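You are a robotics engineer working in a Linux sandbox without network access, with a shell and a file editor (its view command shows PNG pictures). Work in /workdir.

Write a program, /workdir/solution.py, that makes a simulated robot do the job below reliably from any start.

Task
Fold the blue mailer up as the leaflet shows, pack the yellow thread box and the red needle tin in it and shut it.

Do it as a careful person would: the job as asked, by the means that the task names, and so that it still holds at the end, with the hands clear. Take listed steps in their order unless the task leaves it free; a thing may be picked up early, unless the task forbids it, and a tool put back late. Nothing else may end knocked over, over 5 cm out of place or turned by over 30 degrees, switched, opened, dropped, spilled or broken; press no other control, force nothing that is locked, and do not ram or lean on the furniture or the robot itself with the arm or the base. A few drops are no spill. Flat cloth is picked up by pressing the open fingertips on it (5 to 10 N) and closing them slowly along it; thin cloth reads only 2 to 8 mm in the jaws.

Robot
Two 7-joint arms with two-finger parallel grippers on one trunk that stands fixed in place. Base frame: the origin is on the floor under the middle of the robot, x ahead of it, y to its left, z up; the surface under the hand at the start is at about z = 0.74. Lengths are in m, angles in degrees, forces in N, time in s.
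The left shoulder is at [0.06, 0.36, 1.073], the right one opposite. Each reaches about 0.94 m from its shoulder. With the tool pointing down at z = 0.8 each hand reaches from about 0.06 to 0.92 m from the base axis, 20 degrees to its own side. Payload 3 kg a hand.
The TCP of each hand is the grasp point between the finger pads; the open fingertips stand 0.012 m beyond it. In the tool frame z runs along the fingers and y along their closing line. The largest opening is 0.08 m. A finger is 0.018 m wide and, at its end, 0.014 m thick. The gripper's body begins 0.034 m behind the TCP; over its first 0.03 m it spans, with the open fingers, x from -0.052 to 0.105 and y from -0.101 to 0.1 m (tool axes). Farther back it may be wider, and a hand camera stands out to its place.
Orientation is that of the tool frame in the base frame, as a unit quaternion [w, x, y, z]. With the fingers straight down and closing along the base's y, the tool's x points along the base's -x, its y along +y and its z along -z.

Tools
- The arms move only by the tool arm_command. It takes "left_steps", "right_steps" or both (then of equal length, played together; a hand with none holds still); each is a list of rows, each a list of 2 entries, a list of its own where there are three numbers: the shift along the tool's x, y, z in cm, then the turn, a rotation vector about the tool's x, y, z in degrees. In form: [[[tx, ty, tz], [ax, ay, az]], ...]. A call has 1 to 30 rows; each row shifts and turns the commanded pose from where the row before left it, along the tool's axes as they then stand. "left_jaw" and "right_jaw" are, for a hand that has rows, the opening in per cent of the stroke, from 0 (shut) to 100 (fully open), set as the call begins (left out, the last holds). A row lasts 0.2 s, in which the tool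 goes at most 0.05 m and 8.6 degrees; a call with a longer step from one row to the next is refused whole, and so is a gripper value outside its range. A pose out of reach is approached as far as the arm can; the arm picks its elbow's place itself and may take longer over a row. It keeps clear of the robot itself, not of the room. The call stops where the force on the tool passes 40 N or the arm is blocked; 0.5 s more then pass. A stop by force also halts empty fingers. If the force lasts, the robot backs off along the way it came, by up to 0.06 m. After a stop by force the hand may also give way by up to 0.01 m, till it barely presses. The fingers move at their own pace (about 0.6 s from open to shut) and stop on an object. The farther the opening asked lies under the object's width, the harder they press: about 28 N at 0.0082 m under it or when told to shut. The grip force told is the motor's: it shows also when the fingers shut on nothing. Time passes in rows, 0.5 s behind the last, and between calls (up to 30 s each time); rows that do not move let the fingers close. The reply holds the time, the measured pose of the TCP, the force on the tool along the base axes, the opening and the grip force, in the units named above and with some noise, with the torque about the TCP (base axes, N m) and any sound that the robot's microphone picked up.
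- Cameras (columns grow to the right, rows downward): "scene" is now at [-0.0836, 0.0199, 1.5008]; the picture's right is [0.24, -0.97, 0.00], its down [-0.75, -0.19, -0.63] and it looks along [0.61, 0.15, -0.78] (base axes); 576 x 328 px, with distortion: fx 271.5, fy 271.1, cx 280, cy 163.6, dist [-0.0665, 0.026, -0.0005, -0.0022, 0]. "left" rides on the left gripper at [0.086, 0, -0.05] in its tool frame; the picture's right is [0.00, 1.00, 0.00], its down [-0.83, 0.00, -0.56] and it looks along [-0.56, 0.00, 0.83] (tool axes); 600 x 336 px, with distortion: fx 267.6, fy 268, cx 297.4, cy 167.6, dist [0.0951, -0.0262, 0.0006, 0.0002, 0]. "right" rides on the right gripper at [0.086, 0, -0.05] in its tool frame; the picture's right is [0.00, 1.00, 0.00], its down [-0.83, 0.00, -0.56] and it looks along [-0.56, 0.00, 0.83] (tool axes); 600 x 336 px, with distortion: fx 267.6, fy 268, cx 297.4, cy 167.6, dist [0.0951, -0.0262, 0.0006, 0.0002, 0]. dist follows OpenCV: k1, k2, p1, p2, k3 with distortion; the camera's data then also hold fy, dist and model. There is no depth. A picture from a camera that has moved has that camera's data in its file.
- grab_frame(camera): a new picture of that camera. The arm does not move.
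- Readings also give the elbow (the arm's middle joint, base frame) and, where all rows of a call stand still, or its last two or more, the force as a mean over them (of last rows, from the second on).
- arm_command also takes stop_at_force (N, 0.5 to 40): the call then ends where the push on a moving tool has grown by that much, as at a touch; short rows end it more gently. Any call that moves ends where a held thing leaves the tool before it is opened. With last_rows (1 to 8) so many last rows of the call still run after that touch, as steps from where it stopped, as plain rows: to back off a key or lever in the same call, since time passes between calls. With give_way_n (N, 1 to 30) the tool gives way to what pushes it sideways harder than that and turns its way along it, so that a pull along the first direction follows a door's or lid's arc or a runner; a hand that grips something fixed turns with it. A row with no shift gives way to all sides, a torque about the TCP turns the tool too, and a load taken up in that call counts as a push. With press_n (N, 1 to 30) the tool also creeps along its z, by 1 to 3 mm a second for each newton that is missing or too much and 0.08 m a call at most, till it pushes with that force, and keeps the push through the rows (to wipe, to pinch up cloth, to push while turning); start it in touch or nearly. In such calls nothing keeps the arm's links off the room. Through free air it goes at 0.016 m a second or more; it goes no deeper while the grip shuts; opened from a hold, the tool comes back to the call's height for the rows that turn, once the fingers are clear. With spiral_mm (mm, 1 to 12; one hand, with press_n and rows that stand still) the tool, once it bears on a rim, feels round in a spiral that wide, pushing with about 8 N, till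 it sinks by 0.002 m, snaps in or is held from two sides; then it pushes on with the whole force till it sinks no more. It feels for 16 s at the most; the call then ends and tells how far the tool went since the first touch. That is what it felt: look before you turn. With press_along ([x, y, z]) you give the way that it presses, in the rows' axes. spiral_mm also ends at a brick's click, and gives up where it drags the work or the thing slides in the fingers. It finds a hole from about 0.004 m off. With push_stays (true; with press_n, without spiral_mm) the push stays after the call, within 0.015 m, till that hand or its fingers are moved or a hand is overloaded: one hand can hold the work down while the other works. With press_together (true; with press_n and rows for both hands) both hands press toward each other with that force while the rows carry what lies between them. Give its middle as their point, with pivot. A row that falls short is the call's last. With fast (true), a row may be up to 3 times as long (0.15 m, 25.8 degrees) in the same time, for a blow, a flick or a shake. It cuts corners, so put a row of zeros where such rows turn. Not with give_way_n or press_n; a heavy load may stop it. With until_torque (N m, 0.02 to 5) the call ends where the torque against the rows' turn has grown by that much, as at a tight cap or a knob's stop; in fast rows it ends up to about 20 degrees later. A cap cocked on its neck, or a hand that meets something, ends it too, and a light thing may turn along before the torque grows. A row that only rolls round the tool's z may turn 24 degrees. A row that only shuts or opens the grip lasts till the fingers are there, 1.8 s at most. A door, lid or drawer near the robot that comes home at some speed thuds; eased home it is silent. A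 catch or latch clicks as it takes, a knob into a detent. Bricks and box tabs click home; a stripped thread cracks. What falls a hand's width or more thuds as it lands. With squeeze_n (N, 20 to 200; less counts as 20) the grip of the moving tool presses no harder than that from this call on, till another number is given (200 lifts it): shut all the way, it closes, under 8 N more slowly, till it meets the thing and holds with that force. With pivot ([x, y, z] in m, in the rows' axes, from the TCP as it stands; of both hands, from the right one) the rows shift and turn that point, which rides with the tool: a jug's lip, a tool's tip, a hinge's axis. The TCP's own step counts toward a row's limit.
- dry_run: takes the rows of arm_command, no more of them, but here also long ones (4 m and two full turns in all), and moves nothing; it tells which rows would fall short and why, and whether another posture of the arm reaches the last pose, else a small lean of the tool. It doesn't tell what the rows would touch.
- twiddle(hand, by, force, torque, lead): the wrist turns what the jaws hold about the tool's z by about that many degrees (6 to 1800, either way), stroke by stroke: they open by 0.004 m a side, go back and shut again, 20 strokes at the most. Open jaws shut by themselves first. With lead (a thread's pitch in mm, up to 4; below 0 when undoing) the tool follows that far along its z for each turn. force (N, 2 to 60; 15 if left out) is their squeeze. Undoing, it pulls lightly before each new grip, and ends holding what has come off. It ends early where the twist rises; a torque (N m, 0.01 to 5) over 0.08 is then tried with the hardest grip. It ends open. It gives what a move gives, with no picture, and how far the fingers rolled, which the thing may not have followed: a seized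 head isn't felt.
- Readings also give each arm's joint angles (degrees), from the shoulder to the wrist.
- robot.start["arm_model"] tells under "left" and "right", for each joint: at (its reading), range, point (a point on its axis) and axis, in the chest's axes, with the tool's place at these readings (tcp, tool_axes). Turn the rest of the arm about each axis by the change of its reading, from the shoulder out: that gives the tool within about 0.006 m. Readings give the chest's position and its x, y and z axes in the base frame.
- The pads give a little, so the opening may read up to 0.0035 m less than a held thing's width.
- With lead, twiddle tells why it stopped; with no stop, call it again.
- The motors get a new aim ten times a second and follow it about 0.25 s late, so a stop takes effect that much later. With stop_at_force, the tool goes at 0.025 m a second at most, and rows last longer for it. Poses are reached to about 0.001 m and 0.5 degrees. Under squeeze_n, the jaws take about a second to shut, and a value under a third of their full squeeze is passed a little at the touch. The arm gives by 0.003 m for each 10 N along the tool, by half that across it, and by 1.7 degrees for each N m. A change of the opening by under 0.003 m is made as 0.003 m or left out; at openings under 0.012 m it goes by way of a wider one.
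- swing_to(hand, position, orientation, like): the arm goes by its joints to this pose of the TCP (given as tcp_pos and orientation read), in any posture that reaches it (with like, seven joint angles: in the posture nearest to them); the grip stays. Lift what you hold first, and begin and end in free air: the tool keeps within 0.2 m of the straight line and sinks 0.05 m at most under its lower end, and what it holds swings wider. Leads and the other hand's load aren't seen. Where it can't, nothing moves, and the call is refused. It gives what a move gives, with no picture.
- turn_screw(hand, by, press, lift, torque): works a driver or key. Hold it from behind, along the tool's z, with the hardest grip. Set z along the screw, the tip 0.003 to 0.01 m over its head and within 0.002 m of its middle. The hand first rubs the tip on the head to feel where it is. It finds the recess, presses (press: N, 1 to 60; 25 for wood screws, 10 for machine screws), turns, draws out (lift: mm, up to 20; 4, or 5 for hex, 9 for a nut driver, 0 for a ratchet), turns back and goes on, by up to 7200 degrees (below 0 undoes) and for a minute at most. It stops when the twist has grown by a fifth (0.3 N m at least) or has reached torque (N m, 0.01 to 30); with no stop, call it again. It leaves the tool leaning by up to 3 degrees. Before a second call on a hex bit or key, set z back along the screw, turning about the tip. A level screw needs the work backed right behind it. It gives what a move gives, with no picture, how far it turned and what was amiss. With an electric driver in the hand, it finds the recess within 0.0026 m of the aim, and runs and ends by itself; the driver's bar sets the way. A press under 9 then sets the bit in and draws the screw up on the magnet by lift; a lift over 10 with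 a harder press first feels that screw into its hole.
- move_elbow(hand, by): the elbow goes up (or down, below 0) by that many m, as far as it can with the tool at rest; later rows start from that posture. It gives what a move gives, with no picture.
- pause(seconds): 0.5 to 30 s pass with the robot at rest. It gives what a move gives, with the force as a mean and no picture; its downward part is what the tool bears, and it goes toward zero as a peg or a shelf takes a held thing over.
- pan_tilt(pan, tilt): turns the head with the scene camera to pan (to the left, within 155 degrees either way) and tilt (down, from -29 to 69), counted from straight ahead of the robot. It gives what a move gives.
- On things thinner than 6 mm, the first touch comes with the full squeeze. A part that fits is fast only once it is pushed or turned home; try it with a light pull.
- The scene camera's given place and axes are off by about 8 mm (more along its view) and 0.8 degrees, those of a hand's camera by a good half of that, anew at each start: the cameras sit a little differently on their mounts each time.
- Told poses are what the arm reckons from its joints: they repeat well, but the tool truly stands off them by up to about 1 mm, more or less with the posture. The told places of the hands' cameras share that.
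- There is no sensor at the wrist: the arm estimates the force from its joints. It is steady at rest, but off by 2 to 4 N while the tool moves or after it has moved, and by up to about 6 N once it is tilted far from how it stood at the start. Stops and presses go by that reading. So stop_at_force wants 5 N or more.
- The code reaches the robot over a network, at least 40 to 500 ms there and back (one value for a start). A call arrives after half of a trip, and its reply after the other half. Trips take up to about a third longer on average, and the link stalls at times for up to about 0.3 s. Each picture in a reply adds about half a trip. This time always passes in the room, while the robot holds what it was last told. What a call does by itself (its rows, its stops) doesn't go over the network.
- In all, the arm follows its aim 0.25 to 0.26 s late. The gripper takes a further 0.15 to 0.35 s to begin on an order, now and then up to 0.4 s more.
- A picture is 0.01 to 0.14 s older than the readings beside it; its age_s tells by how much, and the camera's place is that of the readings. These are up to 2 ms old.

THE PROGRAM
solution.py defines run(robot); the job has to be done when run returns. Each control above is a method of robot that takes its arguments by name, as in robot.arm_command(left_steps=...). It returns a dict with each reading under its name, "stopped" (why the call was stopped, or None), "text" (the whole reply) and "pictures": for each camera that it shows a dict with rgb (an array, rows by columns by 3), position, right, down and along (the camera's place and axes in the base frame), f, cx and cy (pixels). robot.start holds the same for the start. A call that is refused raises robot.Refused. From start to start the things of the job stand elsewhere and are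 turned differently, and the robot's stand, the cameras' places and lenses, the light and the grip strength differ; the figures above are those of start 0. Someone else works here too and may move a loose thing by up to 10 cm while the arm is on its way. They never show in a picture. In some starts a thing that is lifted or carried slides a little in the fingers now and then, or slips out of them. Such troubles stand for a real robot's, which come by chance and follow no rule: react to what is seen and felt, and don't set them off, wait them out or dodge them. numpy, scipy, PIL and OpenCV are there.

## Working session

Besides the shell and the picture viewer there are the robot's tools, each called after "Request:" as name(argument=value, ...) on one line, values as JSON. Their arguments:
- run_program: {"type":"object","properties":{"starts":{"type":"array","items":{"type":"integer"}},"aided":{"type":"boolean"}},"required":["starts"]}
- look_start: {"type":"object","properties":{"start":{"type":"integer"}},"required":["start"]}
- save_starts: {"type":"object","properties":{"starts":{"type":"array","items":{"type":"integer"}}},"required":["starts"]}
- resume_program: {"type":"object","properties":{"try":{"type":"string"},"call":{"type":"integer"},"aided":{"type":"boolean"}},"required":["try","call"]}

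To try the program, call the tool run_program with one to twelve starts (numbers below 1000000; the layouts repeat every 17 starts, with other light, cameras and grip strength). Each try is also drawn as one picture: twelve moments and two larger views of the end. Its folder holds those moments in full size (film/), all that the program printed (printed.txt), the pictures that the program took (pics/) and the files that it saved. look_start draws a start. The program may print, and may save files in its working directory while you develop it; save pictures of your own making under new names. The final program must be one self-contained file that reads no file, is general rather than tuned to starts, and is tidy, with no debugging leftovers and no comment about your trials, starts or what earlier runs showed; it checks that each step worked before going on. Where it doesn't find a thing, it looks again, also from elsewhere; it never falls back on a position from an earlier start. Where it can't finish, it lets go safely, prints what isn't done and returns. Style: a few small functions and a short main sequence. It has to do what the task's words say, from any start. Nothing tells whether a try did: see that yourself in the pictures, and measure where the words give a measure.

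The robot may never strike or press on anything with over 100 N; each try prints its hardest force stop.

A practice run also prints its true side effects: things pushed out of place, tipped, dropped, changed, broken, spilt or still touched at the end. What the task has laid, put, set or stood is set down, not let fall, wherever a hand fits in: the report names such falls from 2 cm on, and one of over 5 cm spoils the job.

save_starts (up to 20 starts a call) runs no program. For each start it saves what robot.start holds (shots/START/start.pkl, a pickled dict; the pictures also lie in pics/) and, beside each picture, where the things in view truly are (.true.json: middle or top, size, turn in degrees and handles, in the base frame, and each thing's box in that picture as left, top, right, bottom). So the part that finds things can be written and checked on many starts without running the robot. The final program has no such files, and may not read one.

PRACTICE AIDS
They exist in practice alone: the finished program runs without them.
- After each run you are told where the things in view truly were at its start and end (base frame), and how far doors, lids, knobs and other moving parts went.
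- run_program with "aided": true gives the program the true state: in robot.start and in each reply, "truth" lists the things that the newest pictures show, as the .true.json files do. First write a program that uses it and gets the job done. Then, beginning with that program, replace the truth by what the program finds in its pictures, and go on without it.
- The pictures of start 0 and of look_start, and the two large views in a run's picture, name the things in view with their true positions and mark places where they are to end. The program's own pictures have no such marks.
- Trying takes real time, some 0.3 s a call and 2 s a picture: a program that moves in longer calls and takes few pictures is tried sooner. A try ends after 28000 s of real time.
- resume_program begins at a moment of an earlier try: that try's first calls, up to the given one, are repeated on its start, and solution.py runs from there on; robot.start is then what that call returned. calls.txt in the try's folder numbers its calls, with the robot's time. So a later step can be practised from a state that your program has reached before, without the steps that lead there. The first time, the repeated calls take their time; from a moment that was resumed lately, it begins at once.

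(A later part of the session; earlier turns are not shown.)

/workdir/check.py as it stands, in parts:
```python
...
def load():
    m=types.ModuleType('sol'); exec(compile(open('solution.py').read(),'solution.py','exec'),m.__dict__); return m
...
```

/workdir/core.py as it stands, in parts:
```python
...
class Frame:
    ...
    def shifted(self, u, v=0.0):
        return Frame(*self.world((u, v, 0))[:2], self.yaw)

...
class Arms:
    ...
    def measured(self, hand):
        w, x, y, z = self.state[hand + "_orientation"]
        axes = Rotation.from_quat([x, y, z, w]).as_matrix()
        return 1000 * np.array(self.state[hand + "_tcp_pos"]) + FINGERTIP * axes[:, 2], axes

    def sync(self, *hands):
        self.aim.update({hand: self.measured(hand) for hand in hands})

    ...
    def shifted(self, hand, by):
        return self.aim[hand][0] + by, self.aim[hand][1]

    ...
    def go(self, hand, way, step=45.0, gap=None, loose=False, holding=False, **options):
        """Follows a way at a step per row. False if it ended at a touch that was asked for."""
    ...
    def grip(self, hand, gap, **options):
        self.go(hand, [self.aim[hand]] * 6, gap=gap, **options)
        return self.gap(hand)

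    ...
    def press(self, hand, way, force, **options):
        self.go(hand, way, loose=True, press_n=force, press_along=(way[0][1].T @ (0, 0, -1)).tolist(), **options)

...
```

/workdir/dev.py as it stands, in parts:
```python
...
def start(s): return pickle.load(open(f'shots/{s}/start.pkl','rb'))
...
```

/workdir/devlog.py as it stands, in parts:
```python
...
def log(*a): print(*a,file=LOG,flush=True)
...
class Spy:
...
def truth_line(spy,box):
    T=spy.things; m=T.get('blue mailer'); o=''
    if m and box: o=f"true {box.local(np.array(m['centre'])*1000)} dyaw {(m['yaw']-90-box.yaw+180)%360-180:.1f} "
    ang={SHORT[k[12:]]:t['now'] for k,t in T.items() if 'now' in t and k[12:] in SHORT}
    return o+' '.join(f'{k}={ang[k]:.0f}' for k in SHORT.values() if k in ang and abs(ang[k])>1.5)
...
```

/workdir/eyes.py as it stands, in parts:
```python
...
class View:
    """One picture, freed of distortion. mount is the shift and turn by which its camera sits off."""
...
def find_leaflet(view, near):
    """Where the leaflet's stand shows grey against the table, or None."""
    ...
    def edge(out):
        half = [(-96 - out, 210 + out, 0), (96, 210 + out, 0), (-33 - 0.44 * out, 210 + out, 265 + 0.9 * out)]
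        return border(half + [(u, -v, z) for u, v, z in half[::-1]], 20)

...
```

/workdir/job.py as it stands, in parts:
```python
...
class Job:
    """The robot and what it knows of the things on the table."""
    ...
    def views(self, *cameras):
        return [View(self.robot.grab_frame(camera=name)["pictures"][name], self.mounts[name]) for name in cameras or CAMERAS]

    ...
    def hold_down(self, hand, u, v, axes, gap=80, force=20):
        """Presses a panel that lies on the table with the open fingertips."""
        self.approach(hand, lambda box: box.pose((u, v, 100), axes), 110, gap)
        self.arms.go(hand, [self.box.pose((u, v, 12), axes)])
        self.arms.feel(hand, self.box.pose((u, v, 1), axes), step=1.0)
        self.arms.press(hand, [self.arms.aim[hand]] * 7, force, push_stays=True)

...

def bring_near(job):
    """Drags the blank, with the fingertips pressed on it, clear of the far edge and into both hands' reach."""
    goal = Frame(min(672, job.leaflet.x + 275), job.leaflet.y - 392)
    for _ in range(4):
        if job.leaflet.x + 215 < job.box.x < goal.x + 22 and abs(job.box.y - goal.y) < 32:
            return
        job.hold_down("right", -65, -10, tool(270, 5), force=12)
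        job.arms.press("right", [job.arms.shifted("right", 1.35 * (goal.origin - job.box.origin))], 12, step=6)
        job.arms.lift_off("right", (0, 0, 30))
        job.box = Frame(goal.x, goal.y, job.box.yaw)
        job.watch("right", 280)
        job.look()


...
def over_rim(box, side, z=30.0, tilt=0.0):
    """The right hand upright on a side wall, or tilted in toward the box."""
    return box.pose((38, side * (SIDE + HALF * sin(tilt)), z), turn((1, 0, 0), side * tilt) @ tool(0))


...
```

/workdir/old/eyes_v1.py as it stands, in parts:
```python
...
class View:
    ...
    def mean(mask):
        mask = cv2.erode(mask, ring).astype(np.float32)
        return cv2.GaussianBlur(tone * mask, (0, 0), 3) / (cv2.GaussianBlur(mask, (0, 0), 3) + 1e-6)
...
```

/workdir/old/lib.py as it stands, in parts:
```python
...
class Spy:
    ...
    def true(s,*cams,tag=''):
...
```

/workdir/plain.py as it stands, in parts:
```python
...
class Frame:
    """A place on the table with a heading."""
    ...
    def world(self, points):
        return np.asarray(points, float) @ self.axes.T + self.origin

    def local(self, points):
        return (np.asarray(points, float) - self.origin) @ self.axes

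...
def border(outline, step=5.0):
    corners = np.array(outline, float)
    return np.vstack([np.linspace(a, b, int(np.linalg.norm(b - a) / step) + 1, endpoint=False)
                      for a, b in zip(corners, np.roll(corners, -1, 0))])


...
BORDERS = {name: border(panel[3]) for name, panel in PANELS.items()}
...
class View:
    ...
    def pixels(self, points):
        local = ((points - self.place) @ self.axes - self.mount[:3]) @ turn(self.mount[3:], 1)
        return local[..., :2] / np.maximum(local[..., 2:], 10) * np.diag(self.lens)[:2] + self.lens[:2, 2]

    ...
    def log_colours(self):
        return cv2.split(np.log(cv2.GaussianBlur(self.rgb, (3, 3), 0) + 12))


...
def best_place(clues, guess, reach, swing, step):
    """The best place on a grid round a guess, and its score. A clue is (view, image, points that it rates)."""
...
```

```bash
cd /workdir && sed -n 1,50p runs/074_start12/log.txt | cut -c1-220; grep -h "^box" runs/074_start*/log.txt | cut -c1-200
```

```text
== survey
  2    3s R 532.8,-204.8,269.9 f2,-3,1 g80.0  
  3    6s L 641.5,44.5,299.9 f0,1,1 g80.0  
  7    9s R 670.9,-353.2,270.7 f1,-3,0 g80.0  
  8   10s L 700.2,-26.0,270.3 f1,-0,0 g80.0  
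box (723,-212,-18) true [-0.5  0.1  1. ] dyaw 0.6  leaflet (447,177) [0.444, 0.178, 0.873] share 0.99
== find_items
== seek thread box
 12   16s L -175.4,436.5,220.4 f-1,1,1 g80.0  
 13 ITEM thread box (727,287,111) true [ 1.9  2.6 14. ] dyaw 1
== seek needle tin
 14   18s L -175.4,436.5,220.4 f-1,1,1 g80.0  
 15 ITEM needle tin (645,256,118) true [-4.4  5.1 13. ] dyaw 1
== raise_walls
== bring_near
 16   20s R -65.4,-9.3,100.3 f3,-1,1 g80.0  
 19 LOOK (723,-212,-18) moved 0.4 share 0.85 cpu 0.7 | true [-0.3  0.4  1. ] dyaw 0.5 
 20   22s R -64.6,-9.8,13.2 f-0,-1,1 g80.0  
 21   25s R -65.1,-9.9,4.4 f1,-2,1 g80.0  STOP row 12 (right hand): changed by as much as was asked
 22   27s R -65.0,-9.8,4.2 f-3,-4,12 g80.0  
 23   30s R -126.1,-32.8,4.1 f6,-1,12 g79.2  
 24   31s R -129.9,-34.3,28.7 f2,-1,0 g80.0  
 25   33s R 78.8,-150.3,240.1 f2,-1,2 g80.0  
 28 LOOK (680,-231,-23) moved 23.6 share 0.89 cpu 0.7 | true [-1.1  0.4  2. ] dyaw 0.1 
== take_front_wall
 29   38s L -63.8,66.5,99.5 f1,2,1 g80.0  
 32 LOOK (680,-231,-23) moved 0.2 share 0.93 cpu 0.7 | true [-1.1  0.4  2. ] dyaw 0.2 
 33   41s L -64.8,65.7,11.6 f1,2,-0 g80.0  
 34   43s L -64.6,66.1,6.4 f-0,1,1 g80.0  STOP row 11 (left hand): changed by as much as was asked
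 35   45s L -63.8,66.2,6.0 f-8,3,20 g80.0  
 38 LOOK (680,-231,-23) moved 0.4 share 0.73 cpu 0.6 | true [-0.7 -0.6  2. ] dyaw -0.1 
 39   50s L -63.3,66.3,6.0 f-7,1,20 g80.0 R 145.8,-29.2,7.5 f2,-1,1 g0.0  
 40   52s L -63.2,66.2,6.0 f-6,1,20 g80.0 R 145.2,-29.1,1.2 f3,-0,4 g0.0  STOP row 7 (right hand): changed by as much as was asked
 41   55s L -63.4,66.3,6.0 f-6,1,20 g80.0 R 137.0,-29.7,1.0 f2,-3,3 g0.0  STOP row 10 (right hand): changed by as much as was asked
 42   56s L -63.3,66.3,6.0 f-7,2,20 g80.0 R 136.3,-29.3,1.2 f11,-6,2 g0.0  
 43   59s L -63.5,66.3,6.0 f-7,2,20 g80.0 R 115.2,-30.1,47.6 f10,-6,5 g0.0  
 44   61s L -63.4,66.4,6.0 f-7,2,20 g80.0 R 141.4,-26.3,10.1 f1,-1,1 g0.0  
 45   65s L -63.4,66.3,6.0 f-7,2,20 g80.0 R 62.3,-26.4,51.6 f6,3,1 g0.0  
 46   66s L -63.3,66.3,6.0 f-6,2,19 g80.0 R 110.4,-26.6,80.9 f2,-1,0 g0.0  
 47   68s L -63.1,66.3,6.0 f-5,1,19 g80.0 R 88.4,-53.5,19.3 f2,-1,1 g47.8  
 48   70s L -63.1,66.3,6.1 f-6,2,20 g80.0 R 61.3,-53.8,30.8 f2,-1,0 g48.1  
 49   72s L -63.0,66.3,6.1 f-5,2,19 g80.0 R 61.0,-53.7,32.6 f2,-1,4 g2.9  
 50   73s L -64.5,66.3,39.9 f0,2,-1 g80.0  
 51   76s L -139.1,427.8,299.4 f1,-0,-1 g80.0  
 52   80s R 176.6,37.3,31.6 f1,-2,2 g2.9  
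 53   83s L -205.3,49.6,99.3 f0,1,1 g60.0  
 56 LOOK (795,-215,0) moved 3.2 share 0.71 cpu 0.6 | true [0.  0.7 2. ] dyaw 0.7 F=89
 57   85s L -205.5,49.7,12.0 f0,1,1 g60.0  
 58   88s L -205.7,50.0,6.4 f-0,0,2 g60.0  STOP row 10 (left hand): changed by as much as was asked
 59   89s L -205.2,49.7,6.0 f-8,6,21 g59.7  
box (684,-202,-18) true [-0.2 -0.8  1. ] dyaw -0.4  leaflet (332,170) None share 0.95
box (659,-205,-3) true [0.4 0.9 1. ] dyaw -0.2  leaflet (333,184) [0.336, 0.183, 0.873] share 0.99
box (723,-212,-18) true [-0.5  0.1  1. ] dyaw 0.6  leaflet (447,177) [0.444, 0.178, 0.873] share 0.99
box (688,-242,7) true [-1.   0.4  1. ] dyaw -0.2  leaflet (440,115) [0.439, 0.125, 0.873] share 0.95
box (654,-114,6) true [ 0.2 -1.3  1. ] dyaw -0.1  leaflet (364,280) [0.367, 0.279, 0.873] share 1.00
box (650,-159,27) true [1.4 1.7 1. ] dyaw -0.0  leaflet (335,232) [0.339, 0.238, 0.873] share 1.00
box (590,-157,-4) true [-0.4 -1.6  1. ] dyaw -0.5  leaflet (328,243) [0.328, 0.241, 0.873] share 1.00
box (639,-212,11) true [ 1.  -1.4  1. ] dyaw -0.0  leaflet (295,183) [0.322, 0.185, 0.873] share 0.94
```

View /workdir/runs/074_start12/film.png

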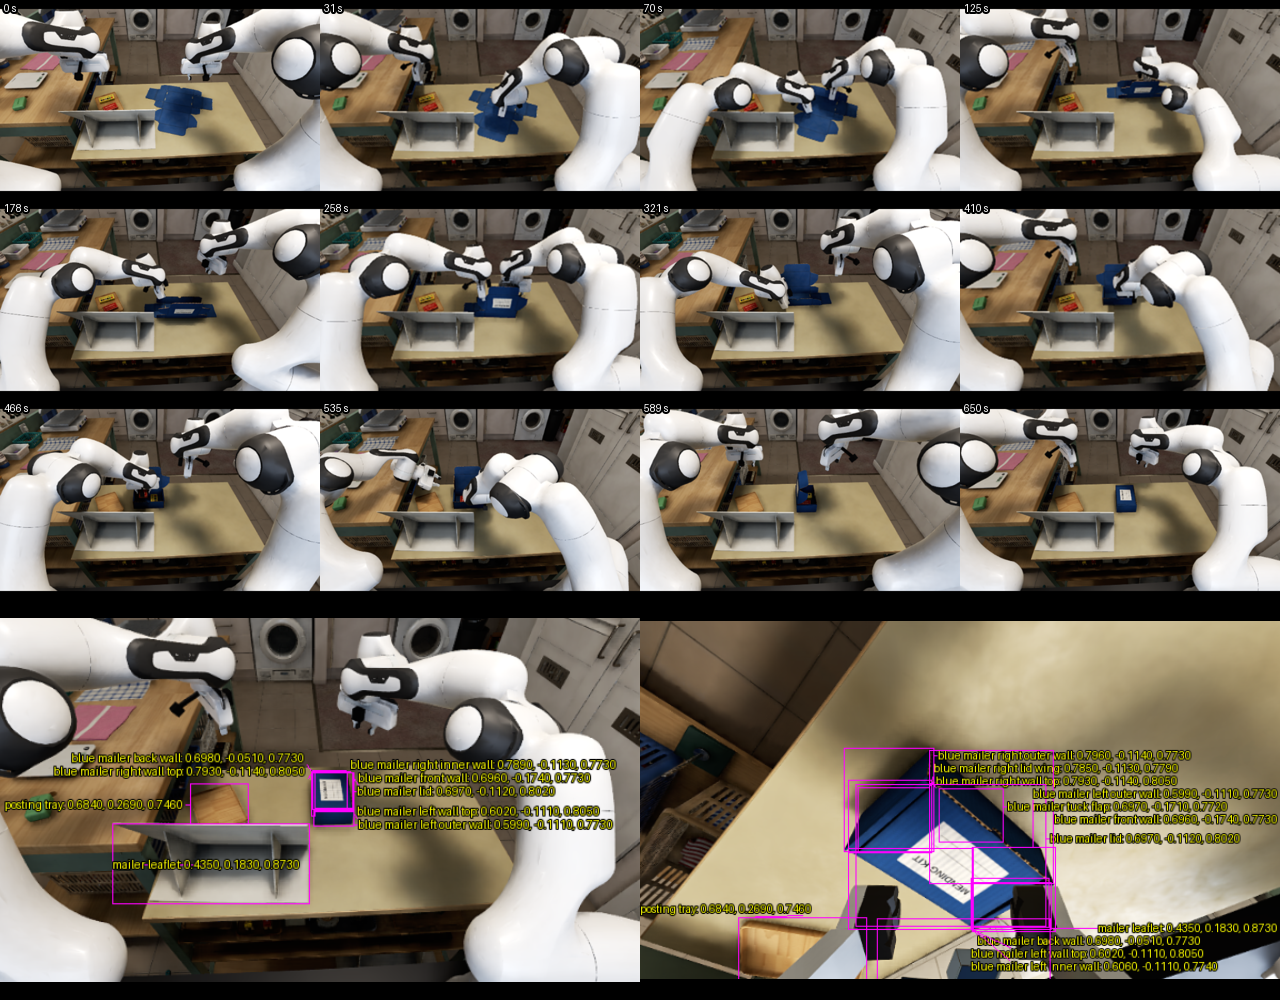

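```bash
cd /workdir && cat core.py eyes.py job.py > plain.py && cat > vt9.py <<'E'
import pickle,json,sys,numpy as np
from plain import *
for s in range(37):
    st=pickle.load(open(f'shots/{s}/start.pkl','rb'))
    import glob
    T=json.load(open(glob.glob(f'shots/{s}/pics/*scene.true.json')[0]))
    T={t['name']:t for t in (T if isinstance(T,list) else T['things'])}
    v=View(st['pictures']['scene'],np.zeros(6))
    m=T['blue mailer']; L=T.get('mailer leaflet')
    box=Frame(*(1000*np.array(m['centre'][:2])),m['yaw']-90)
    e=find_leaflet(v,Frame(box.x-200,box.y+300))
    l=1000*np.array(L['centre']) if L else np.zeros(3)
    print(s,f'box {box.x:.0f},{box.y:.0f},{box.yaw:.0f} L {l[0]:.0f},{l[1]:.0f} yaw {L and L["yaw"]} err {e.x-l[0]:.0f},{e.y-l[1]:.0f} yaw {e.yaw:.0f}')
E
python vt9.py
```

```text
0 box 584,-115,33 L 344,280 yaw 90.0 err 12,-3 yaw 0
1 box 684,-203,-18 L 0,0 yaw None err 313,169 yaw 0
2 box 650,-157,27 L 339,238 yaw 92.0 err -10,-15 yaw 0
3 box 666,-219,-4 L 383,193 yaw 90.0 err 1,5 yaw 0
4 box 637,-314,-21 L 372,85 yaw 90.0 err 1,15 yaw 0
5 box 690,-123,-18 L 373,285 yaw 92.0 err -4,6 yaw 3
6 box 630,-211,1 L 322,185 yaw 90.0 err 13,7 yaw 0
7 box 628,-319,13 L 322,85 yaw 90.0 err -30,-4 yaw 0
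8 box 589,-159,-5 L 328,241 yaw 93.0 err -15,22 yaw 3
9 box 640,-213,11 L 0,0 yaw None err 282,187 yaw 0
10 box 637,-321,15 L 375,81 yaw 87.0 err 14,9 yaw -3
11 box 659,-204,-3 L 336,183 yaw 87.0 err -36,8 yaw 0
12 box 723,-212,-17 L 444,178 yaw 89.0 err -14,2 yaw 0
13 box 687,-242,7 L 439,125 yaw 91.0 err 14,-3 yaw 3
14 box 654,-115,6 L 367,279 yaw 90.0 err -18,0 yaw 0
15 box 602,-197,9 L 341,179 yaw 90.0 err -1,7 yaw 0
16 box 606,-151,-17 L 321,229 yaw 91.0 err -7,-5 yaw 0
17 box 584,-115,33 L 344,280 yaw 90.0 err 15,-14 yaw 0
18 box 684,-203,-18 L 330,180 yaw 91.0 err -3,8 yaw 0
19 box 650,-157,27 L 339,238 yaw 92.0 err -7,0 yaw 0
20 box 666,-219,-4 L 383,193 yaw 90.0 err 6,2 yaw 0
21 box 637,-314,-21 L 372,85 yaw 90.0 err -2,-25 yaw 0
22 box 690,-123,-18 L 373,285 yaw 92.0 err -1,0 yaw 3
23 box 630,-211,1 L 0,0 yaw None err 312,178 yaw 0
24 box 628,-319,13 L 322,85 yaw 90.0 err -14,4 yaw 0
25 box 589,-159,-5 L 328,241 yaw 93.0 err -4,0 yaw 3
26 box 640,-213,11 L 322,185 yaw 90.0 err 3,2 yaw 0
27 box 637,-321,15 L 375,80 yaw 87.0 err -11,2 yaw -3
28 box 659,-205,-3 L 0,0 yaw None err 332,178 yaw -3
29 box 723,-212,-17 L 444,178 yaw 89.0 err -8,-1 yaw 0
30 box 687,-242,7 L 439,125 yaw 91.0 err 8,-9 yaw 0
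31 box 654,-115,6 L 367,279 yaw 90.0 err -8,17 yaw 0
32 box 602,-197,9 L 341,179 yaw 90.0 err -1,-2 yaw 0
33 box 606,-151,-17 L 321,228 yaw 91.0 err 1,13 yaw 0
34 box 584,-115,33 L 344,280 yaw 90.0 err 3,5 yaw 0
35 box 684,-203,-18 L 330,180 yaw 91.0 err 8,-14 yaw 0
36 box 650,-157,27 L 339,238 yaw 92.0 err 23,8 yaw 3
```

```bash
cd /workdir && ls runs/074_start9/pics | head -12
```

```text
000_left.json
000_left.png
000_right.json
000_right.png
000_scene.json
000_scene.png
001_scene.json
001_scene.png
005_scene.json
005_scene.png
006_left.json
006_left.png
```

```bash
cd /workdir && cat > vt10.py <<'E'
import pickle,json,sys,glob,numpy as np
from plain import *
from PIL import Image
def load(p):
    d=json.load(open(p+'.json')); d['rgb']=np.array(Image.open(p+'.png').convert('RGB')); return d
ims=[]
for s,true in ((9,(322,185)),(1,(330,180)),(13,(439,125)),(2,(339,238))):
    d=f'runs/074_start{s}'
    mounts=pickle.load(open(sorted(glob.glob(d+'/v*.pkl'))[0],'rb'))['mounts']
    v=View(load(d+'/pics/001_scene'),mounts['scene'])
    e=find_leaflet(v,Frame(true[0]+60,true[1]-60))
    print(s,e.x,e.y,e.yaw,mounts['scene'])
    im=np.clip(v.rgb,0,255).astype(np.uint8); im=cv2.resize(im,None,fx=2,fy=2)
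    for fr,c in ((e,(255,0,0)),(Frame(*true),(0,255,0))):
        half=[(-96,210,0),(96,210,0),(-33,210,265)]
        P=v.pixels(fr.world(half+[(u,-w,z) for u,w,z in half[::-1]]))*2+0.5
        cv2.polylines(im,[P.astype(np.int32)],True,c,1)
    ims.append(im[200:,:640])
Image.fromarray(np.vstack([np.hstack(ims[:2]),np.hstack(ims[2:])])).save('tmp.png')
E
python vt10.py
```

```text
9 297.0 183.0 0.0 [ 0.39268481 -0.30466815  2.61634676  1.07674222  0.15503405 -0.59513588]
1 333.0 169.0 0.0 [ 0.10991933 -0.2699007   6.42934119  1.13878281 -0.12989587 -0.07223725]
13 440.0 114.0 0.0 [-0.09780007 -0.14824593  0.68683529 -0.74050689 -0.0772419   0.41141145]
2 334.0 233.0 0.0 [-0.72640752  0.04929356 -0.67725235  0.30806229 -0.56848815  0.36659357]
```

View /workdir/tmp.png

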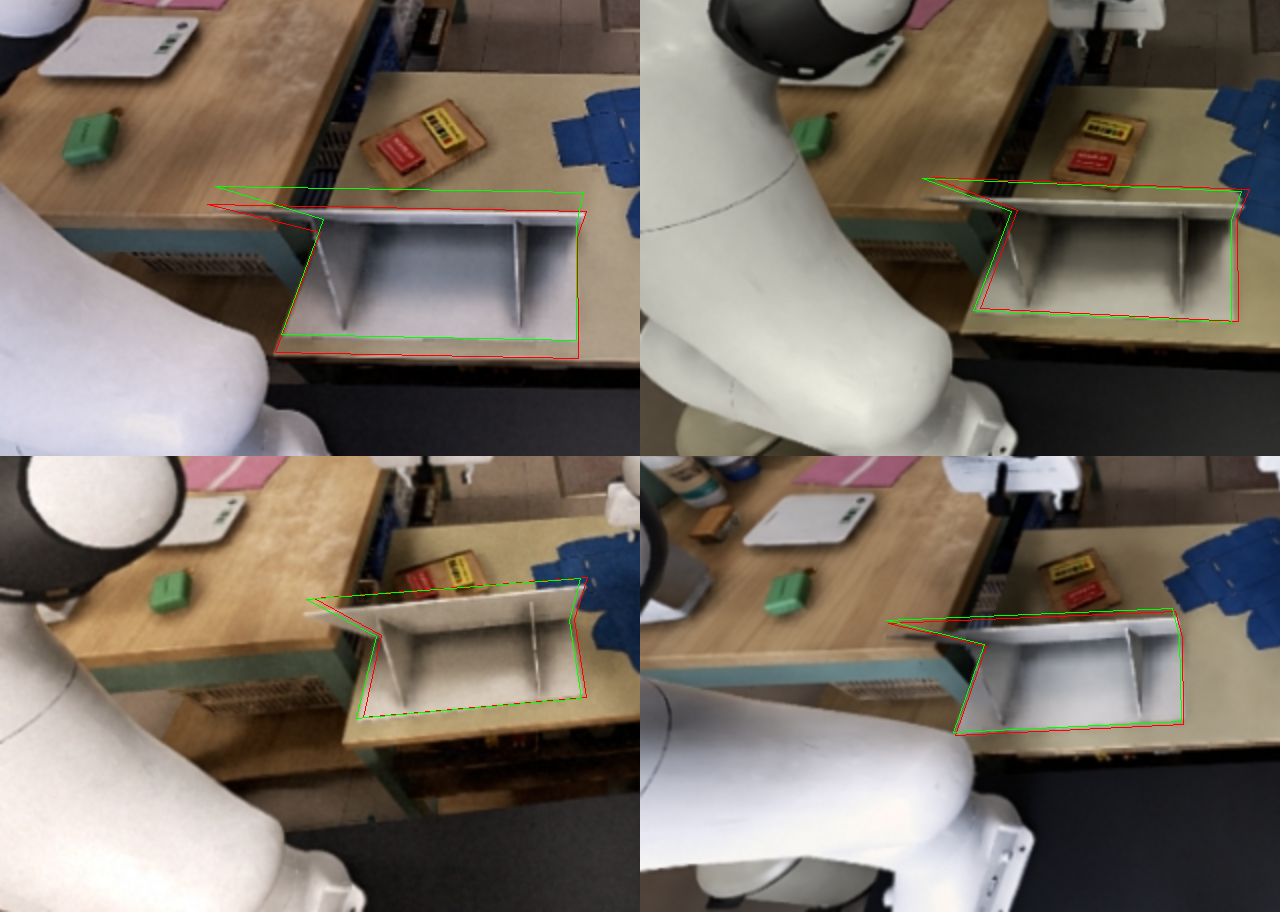

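```bash
cd /workdir && cat > vt11.py <<'E'
import pickle,json,sys,glob,numpy as np
from plain import *
from PIL import Image
LL={0:(344,280),1:(330,180),2:(339,238),3:(383,193),4:(372,85),5:(373,285),6:(322,185),7:(322,85),8:(328,241),9:(322,185),10:(375,81),11:(336,183),12:(444,178),13:(439,125),14:(367,279),15:(341,179),16:(321,229)}
def load(p):
    d=json.load(open(p+'.json')); d['rgb']=np.array(Image.open(p+'.png').convert('RGB')); return d
def fl(view,near,top,zt,m2=6):
    _, green, blue = view.log_colours()
    tone = np.clip(abs(green - blue), 0.05, 0.2) / 0.15
    def edge(out):
        half = [(-96 - out, 210 + out, 0), (96, 210 + out, 0), (top - 0.44 * out, 210 + out, zt + 0.9 * out)]
        half[2]=(top+0.5*out, 210+out, zt+0.9*out) if MODE else half[2]
        return border(half + [(u, -v, z) for u, v, z in half[::-1]], 20)
    for margin, grid in ((14, (320, 0, 14)), (m2, (21, 6, 3))):
        near, contrast = best_place([(view, tone, edge(margin)), (view, -tone, edge(-margin))], near, *grid)
    return near,contrast
V=[]
for d in sorted(glob.glob('runs/07[1-4]_start*')):
    s=int(d.split('start')[1]); f=sorted(glob.glob(d+'/v*.pkl'))
    if not f: continue
    V.append((s,View(load(d+'/pics/001_scene'),pickle.load(open(f[0],'rb'))['mounts']['scene'])))
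R=[(s,View(pickle.load(open(f'shots/{s}/start.pkl','rb'))['pictures']['scene'],np.zeros(6))) for s in range(37)]
for MODE in (0,1):
  for top,zt in ((-33,265),(-46,265),(-55,265),(-46,250)):
    for name,S in (('cal',V),('raw',R)):
        E=[]
        for s,v in S:
            t=LL[s%17]; e,c=fl(v,Frame(t[0]+73,t[1]-67),top,zt); E.append((e.x-t[0],e.y-t[1],c))
        E=np.array(E); print(MODE,top,zt,name,'mean',E.mean(0).round(2),'sd',E.std(0).round(2),'max',abs(E).max(0)[:2],'minc',E[:,2].min().round(2))
E
python vt11.py
```

```text
Traceback (most recent call last):
  File "/workdir/vt11.py", line 21, in <module>
    V.append((s,View(load(d+'/pics/001_scene'),pickle.load(open(f[0],'rb'))['mounts']['scene'])))
                     ~~~~^^^^^^^^^^^^^^^^^^^^^
  File "/workdir/vt11.py", line 6, in load
    d=json.load(open(p+'.json')); d['rgb']=np.array(Image.open(p+'.png').convert('RGB')); return d
                ~~~~^^^^^^^^^^^
FileNotFoundError: [Errno 2] No such file or directory: 'runs/073_start6/pics/001_scene.json'
```

```bash
cd /workdir && sed -i "s|    if not f: continue|    if not f or not glob.glob(d+'/pics/001_scene.json'): continue|" vt11.py && python vt11.py
```

```text
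0 -33 265 cal mean [-2.59 -2.32  0.38] sd [7.63 4.17 0.08] max [26. 10.] minc 0.24
0 -33 265 raw mean [-3.73  1.05  0.38] sd [12.74  8.62  0.07] max [40. 22.] minc 0.24
0 -46 265 cal mean [-2.09 -1.95  0.45] sd [3.2  3.18 0.12] max [12.  9.] minc 0.29
0 -46 265 raw mean [-3.16  0.95  0.46] sd [11.39  8.83  0.09] max [26. 22.] minc 0.27
0 -55 265 cal mean [ 0.41 -2.77  0.49] sd [2.39 3.8  0.13] max [ 6. 10.] minc 0.33
0 -55 265 raw mean [0.43 0.59 0.47] sd [10.7   8.98  0.09] max [25. 22.] minc 0.28
0 -46 250 cal mean [ 1.91 -2.68  0.47] sd [2.7  3.75 0.13] max [ 5. 10.] minc 0.3
0 -46 250 raw mean [0.38 0.86 0.46] sd [10.47  8.66  0.08] max [24. 22.] minc 0.27
1 -33 265 cal mean [-7.5  -1.64  0.41] sd [9.35 3.43 0.09] max [24.  9.] minc 0.26
1 -33 265 raw mean [-9.27  1.14  0.42] sd [13.3   8.83  0.06] max [35. 22.] minc 0.26
1 -46 265 cal mean [-1.95 -2.41  0.54] sd [2.57 3.03 0.12] max [9. 6.] minc 0.31
1 -46 265 raw mean [-2.54  0.49  0.55] sd [10.71  8.87  0.1 ] max [23. 22.] minc 0.32
1 -55 265 cal mean [ 2.32 -2.36  0.54] sd [2.32 3.18 0.13] max [11.  6.] minc 0.38
1 -55 265 raw mean [1.57 0.89 0.54] sd [10.52  8.26  0.09] max [24. 22.] minc 0.34
1 -46 250 cal mean [ 4.18 -2.32  0.53] sd [2.74 3.42 0.13] max [11.  6.] minc 0.33
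1 -46 250 raw mean [3.11 0.97 0.52] sd [11.32  8.81  0.09] max [33. 22.] minc 0.33
```

```bash
cd /workdir && for s in 1 2 8 9 11 12 13 14; do echo s$s; grep LOOK runs/074_start$s/log.txt | sed -n '14,40p' | python -c "
import sys,re
o=[]
for l in sys.stdin:
    g=lambda k:(re.search(k+r'=(-?\d+)',l.split('|')[1]) or [0,'-'])[1]
    o.append(g('T-')+'/'+g(r'T\+'))
print(*o)"; done; grep -A14 "== click_home" runs/074_start12/log.txt | cut -c1-200
```

```text
s1
80/- 80/- 80/- 80/89 80/89 80/90 81/90 81/90 81/90 81/90 81/89 81/89 81/89 81/89 81/89
s2
83/- 83/- 83/- -/89 83/89 83/90 84/90 84/90 84/90 84/90 84/90 84/90 84/90 84/90 84/90
s8
84/- -/89 84/89 84/90 85/90 86/90 85/90 85/90 85/89 85/89 85/89 85/89 85/89
s9
90/- 90/- 90/- 90/89 90/89 90/89 90/89 90/89 89/89 89/90 89/89 89/89 89/89 89/89 89/89
s11
80/- 80/- 80/- 80/89 80/89 80/90 81/90 82/90 82/90 82/91 82/90 82/90 82/90 82/90 82/90
s12
81/- 81/- 81/- 81/89 81/89 81/90 82/90 82/90 82/90 82/91 82/90 82/90 82/90 82/90 82/90
s13
82/- 82/- 82/- 82/86 82/86 82/86 82/86 83/86 82/86 82/86 82/86 82/86 82/86 82/86 82/86
s14
83/- -/89 83/89 83/90 83/90 84/90 84/90 84/90 84/89 84/89 84/89 84/89 84/89
== click_home -1
139  283s R 38.1,-95.3,31.0 f-1,0,0 g13.0  
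140  284s R 37.6,-94.4,27.1 f0,3,1 g13.3  
141  287s R 37.4,-94.2,22.1 f-1,1,1 g13.9  STOP row 10 (right hand): changed by as much as was asked
142  289s R 37.7,-94.4,22.3 f-1,0,0 g9.3  
143  290s R 37.4,-96.2,21.8 f-2,3,7 g10.7  
144  294s R 37.1,-96.0,21.1 f2,4,15 g14.8 click, click 
145  296s R 38.5,-95.6,29.7 f-1,2,2 g14.8  
146  297s L 10.5,-540.0,260.0 f-0,-0,-1 g80.0  
147  299s R 38.5,-95.7,30.4 f-1,1,2 g9.6  
148  302s R 53.5,-258.3,30.4 f0,1,2 g9.3  
149  304s R 38.5,-94.8,30.5 f-0,1,0 g49.3  
150  305s R 38.4,-94.9,110.2 f-2,3,0 g49.3  
151  308s R 46.2,215.0,259.8 f-1,3,-0 g49.3  
154 LOOK (721,-60,180) moved 8.9 share 0.89 cpu 0.6 | true [ 1.9 -0.5  1. ] dyaw 0.3 F=88 B=88 fe+=-7
--
== click_home 1
196  398s R 39.7,95.2,27.6 f-2,3,2 g13.0 click, click 
197  399s R 37.8,94.4,25.2 f0,2,0 g13.0  
198  400s R 37.8,94.8,21.3 f-2,2,2 g13.0  STOP row 6 (right hand): changed by as much as was asked
199  402s R 37.8,94.7,21.4 f-2,3,2 g9.3  
200  404s R 37.4,95.9,21.1 f0,4,6 g10.7  
201  408s R 37.2,93.4,20.0 f2,0,14 g14.8  
202  410s R 38.7,95.2,29.1 f-2,3,-0 g14.8  
203  411s L 17.0,-376.0,260.4 f-2,-0,0 g40.0  
204  413s R 38.7,95.0,29.0 f-3,3,-0 g9.6  
205  414s R 67.2,35.8,29.9 f-1,3,0 g9.6  
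206  416s R 38.0,94.4,29.8 f-1,3,0 g49.6  
207  418s R 38.0,95.1,109.6 f-2,2,2 g49.6  
208  420s R 46.6,215.3,258.5 f-2,2,1 g49.6  
211 LOOK (700,0,180) moved 2.8 share 0.91 cpu 0.7 | true [ 0.8 -0.7  1. ] dyaw 0.3 F=89 fe+=90 be+=90 O-=90 T-=81 O+=90 T+=89 I+=90
```

```bash
cd /workdir && cp job.py old/job_074.py && cp eyes.py old/eyes_074.py && cp core.py old/core_074.py && python - <<'E'
s=open('eyes.py').read()
s=s.replace("(-33 - 0.44 * out, 210 + out, 265 + 0.9 * out)]","(-51 + 0.5 * out, 210 + out, 265 + 0.9 * out)]")
open('eyes.py','w').write(s)
s=open('job.py').read()
old=s[s.index("def bring_near(job):"):s.index("        job.hold_down(\"right\", -65")]
new='''def off_leaflet(job, place):
    """The place, shifted as far to the right as keeps the flat blank off the leaflet's foot."""
    outline = Frame(place.x, place.y, job.box.yaw).world([(u, v, 0) for points in BORDERS.values() for u, v in points])
    reach = max((y for x, y, _ in job.leaflet.local(outline) if x < 110), default=-228)
    return Frame(place.x, place.y - max(0, reach + 228))


def bring_near(job):
    """Drags the blank, with the fingertips pressed on it, clear of the far edge and into both hands' reach."""
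    best = Frame(min(672, job.leaflet.x + 275), job.leaflet.y - 392)
    for _ in range(4):
        goal = off_leaflet(job, best)
        if job.leaflet.x + 215 < job.box.x < best.x + 22 and goal.y - 32 < job.box.y < best.y + 32:
            return
'''
s=s.replace(old,new)
open('job.py','w').write(s)
E
cat core.py eyes.py job.py > plain.py; cat > t3.py <<'E'
from plain import *
import types
D={0:(584,-115,33,344,280),1:(684,-203,-18,330,180),2:(650,-157,27,339,238),3:(666,-219,-4,383,193),4:(637,-314,-21,372,85),5:(690,-123,-18,373,285),6:(630,-211,1,322,185),7:(628,-319,13,322,85),8:(589,-159,-5,328,241),9:(640,-213,11,322,185),10:(637,-321,15,375,81),11:(659,-204,-3,336,183),12:(723,-212,-17,444,178),13:(687,-242,7,439,125),14:(654,-115,6,367,279),15:(602,-197,9,341,179),16:(606,-151,-17,321,229)}
for s,(x,y,a,lx,ly) in D.items():
    job=types.SimpleNamespace(box=Frame(x,y,a),leaflet=Frame(lx,ly))
    best=Frame(min(672,lx+275),ly-392); g=off_leaflet(job,best)
    ok=lx+215<x<best.x+22 and g.y-32<y<best.y+32
    print(s,'ok ' if ok else 'DRAG',(x,y,a),'goal',g.x,round(g.y),'shift',round(g.y-best.y),'now',round(off_leaflet(job,job.box).y-y))
E
python t3.py; grep -A9 "== click_home -1" runs/074_start9/log.txt | cut -c1-200;  grep -A6 "== pinch_wall" runs/074_start9/log.txt | cut -c1-200
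```

```text
0 ok  (584, -115, 33) goal 619 -112 shift 0 now -21
1 DRAG (684, -203, -18) goal 605 -245 shift -33 now -10
2 DRAG (650, -157, 27) goal 614 -154 shift 0 now 0
3 ok  (666, -219, -4) goal 658 -199 shift 0 now 0
4 ok  (637, -314, -21) goal 647 -338 shift -31 now -34
5 DRAG (690, -123, -18) goal 648 -140 shift -33 now 0
6 DRAG (630, -211, 1) goal 597 -207 shift 0 now 0
7 DRAG (628, -319, 13) goal 597 -307 shift 0 now 0
8 ok  (589, -159, -5) goal 603 -151 shift 0 now 0
9 DRAG (640, -213, 11) goal 597 -207 shift 0 now 0
10 ok  (637, -321, 15) goal 650 -311 shift 0 now 0
11 DRAG (659, -204, -3) goal 611 -209 shift 0 now 0
12 DRAG (723, -212, -17) goal 672 -248 shift -34 now -32
13 ok  (687, -242, 7) goal 672 -267 shift 0 now 0
14 ok  (654, -115, 6) goal 642 -113 shift 0 now 0
15 ok  (602, -197, 9) goal 616 -213 shift 0 now 0
16 ok  (606, -151, -17) goal 596 -197 shift -34 now -34
== click_home -1
138  300s R 37.7,-95.1,31.9 f0,-2,1 g13.2  
139  302s R 37.4,-95.1,27.4 f-0,-1,-1 g13.2  
140  304s R 37.7,-95.2,20.8 f-0,0,-0 g13.2  STOP row 10 (right hand): changed by as much as was asked
141  307s R 37.7,-95.3,20.8 f-0,0,-0 g9.6  
142  308s R 37.5,-95.9,20.7 f-1,-2,3 g10.4 click, click 
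143  312s R 37.6,-95.6,19.5 f5,0,18 g14.8  
144  314s R 38.7,-95.4,30.0 f1,-1,-2 g14.8  
145  316s L 9.7,-540.2,261.1 f1,-0,-3 g80.0  
146  318s R 38.5,-95.2,29.7 f1,-1,-1 g9.6  
== pinch_wall -1
133  285s R 38.8,-86.9,34.5 f0,1,2 g46.0  
134  287s R 38.4,-92.2,28.1 f-2,1,2 g28.8  
135  290s R 38.5,-94.9,41.4 f-0,1,1 g15.2  
136  292s R 38.8,-94.3,29.1 f0,0,4 g14.4  
== lock_wall -1
137  299s R 45.5,74.2,31.8 f-0,1,-1 g9.2  
--
== pinch_wall 1
191  412s R 38.9,87.2,32.0 f1,-1,1 g46.4  
192  413s R 38.7,92.7,25.8 f0,-3,3 g26.0  
193  417s R 38.9,96.2,38.6 f0,-1,-2 g9.2  
194  418s R 38.9,96.0,26.2 f2,-0,2 g9.2  
== lock_wall 1
== click_home 1
```

```bash
cd /workdir && python - <<'E'
s=open('job.py').read()
old='''        job.arms.press("right", [job.arms.shifted("right", 1.35 * (goal.origin - job.box.origin))], 12, step=6)
'''
new='''        dx, dy, _ = 1.35 * (goal.origin - job.box.origin)
        job.arms.press("right", [job.arms.shifted("right", by) for by in ((0, min(dy, 0), 0), (dx, dy, 0))], 12, step=6)
'''
assert old in s
open('job.py','w').write(s.replace(old,new))
E
cat > exp1.py <<'E'

def run(robot):
    spy=Spy(robot); SPY[0]=spy; job=Job(spy); arms=job.arms
    tip,axes=arms.measured('right'); yaw=np.degrees(np.arctan2(axes[1,0],axes[0,0]))
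    f=Frame(tip[0],tip[1],yaw).shifted(-38,95); job.box=f
    def tr(tag):
        spy.things={}; job.views('scene','right'); log(tag,truth_line(spy,job.box))
    def at(z,tilt=0,w=0): 
        p,a=over_rim(job.box,-1,z,tilt); return p+job.box.axes@(0,-w,0),a
    tr('start')
    for z in (14,10,7):
        arms.go('right',[at(z)]+[at(z)]*3,step=2,loose=True); tr(f'press {z}')
        arms.go('right',[at(27)],step=4); tr('released')
    arms.grip('right',0); arms.sync('right')
    for t in (8,14):
        arms.go('right',[at(23),at(21,t/2),at(21,t),at(21,t)],step=2,loose=True); tr(f'roll {t}')
        arms.go('right',[at(21,t)]*4,gap=15,step=2,loose=True); tr(f'open {t}')
        arms.go('right',[at(27)],step=4); tr('released'); arms.grip('right',0); arms.sync('right')
E
cat core.py eyes.py job.py devlog.py exp1.py > solution.py; sed -n 140,148p runs/074_start12/calls.txt | cut -c1-150
```

```text
140 284.4 s arm_command
141 287.0 s arm_command
142 289.0 s arm_command
143 290.5 s arm_command
144 294.5 s arm_command
145 295.8 s arm_command
146 297.1 s arm_command
147 299.1 s arm_command
148 301.6 s arm_command
```

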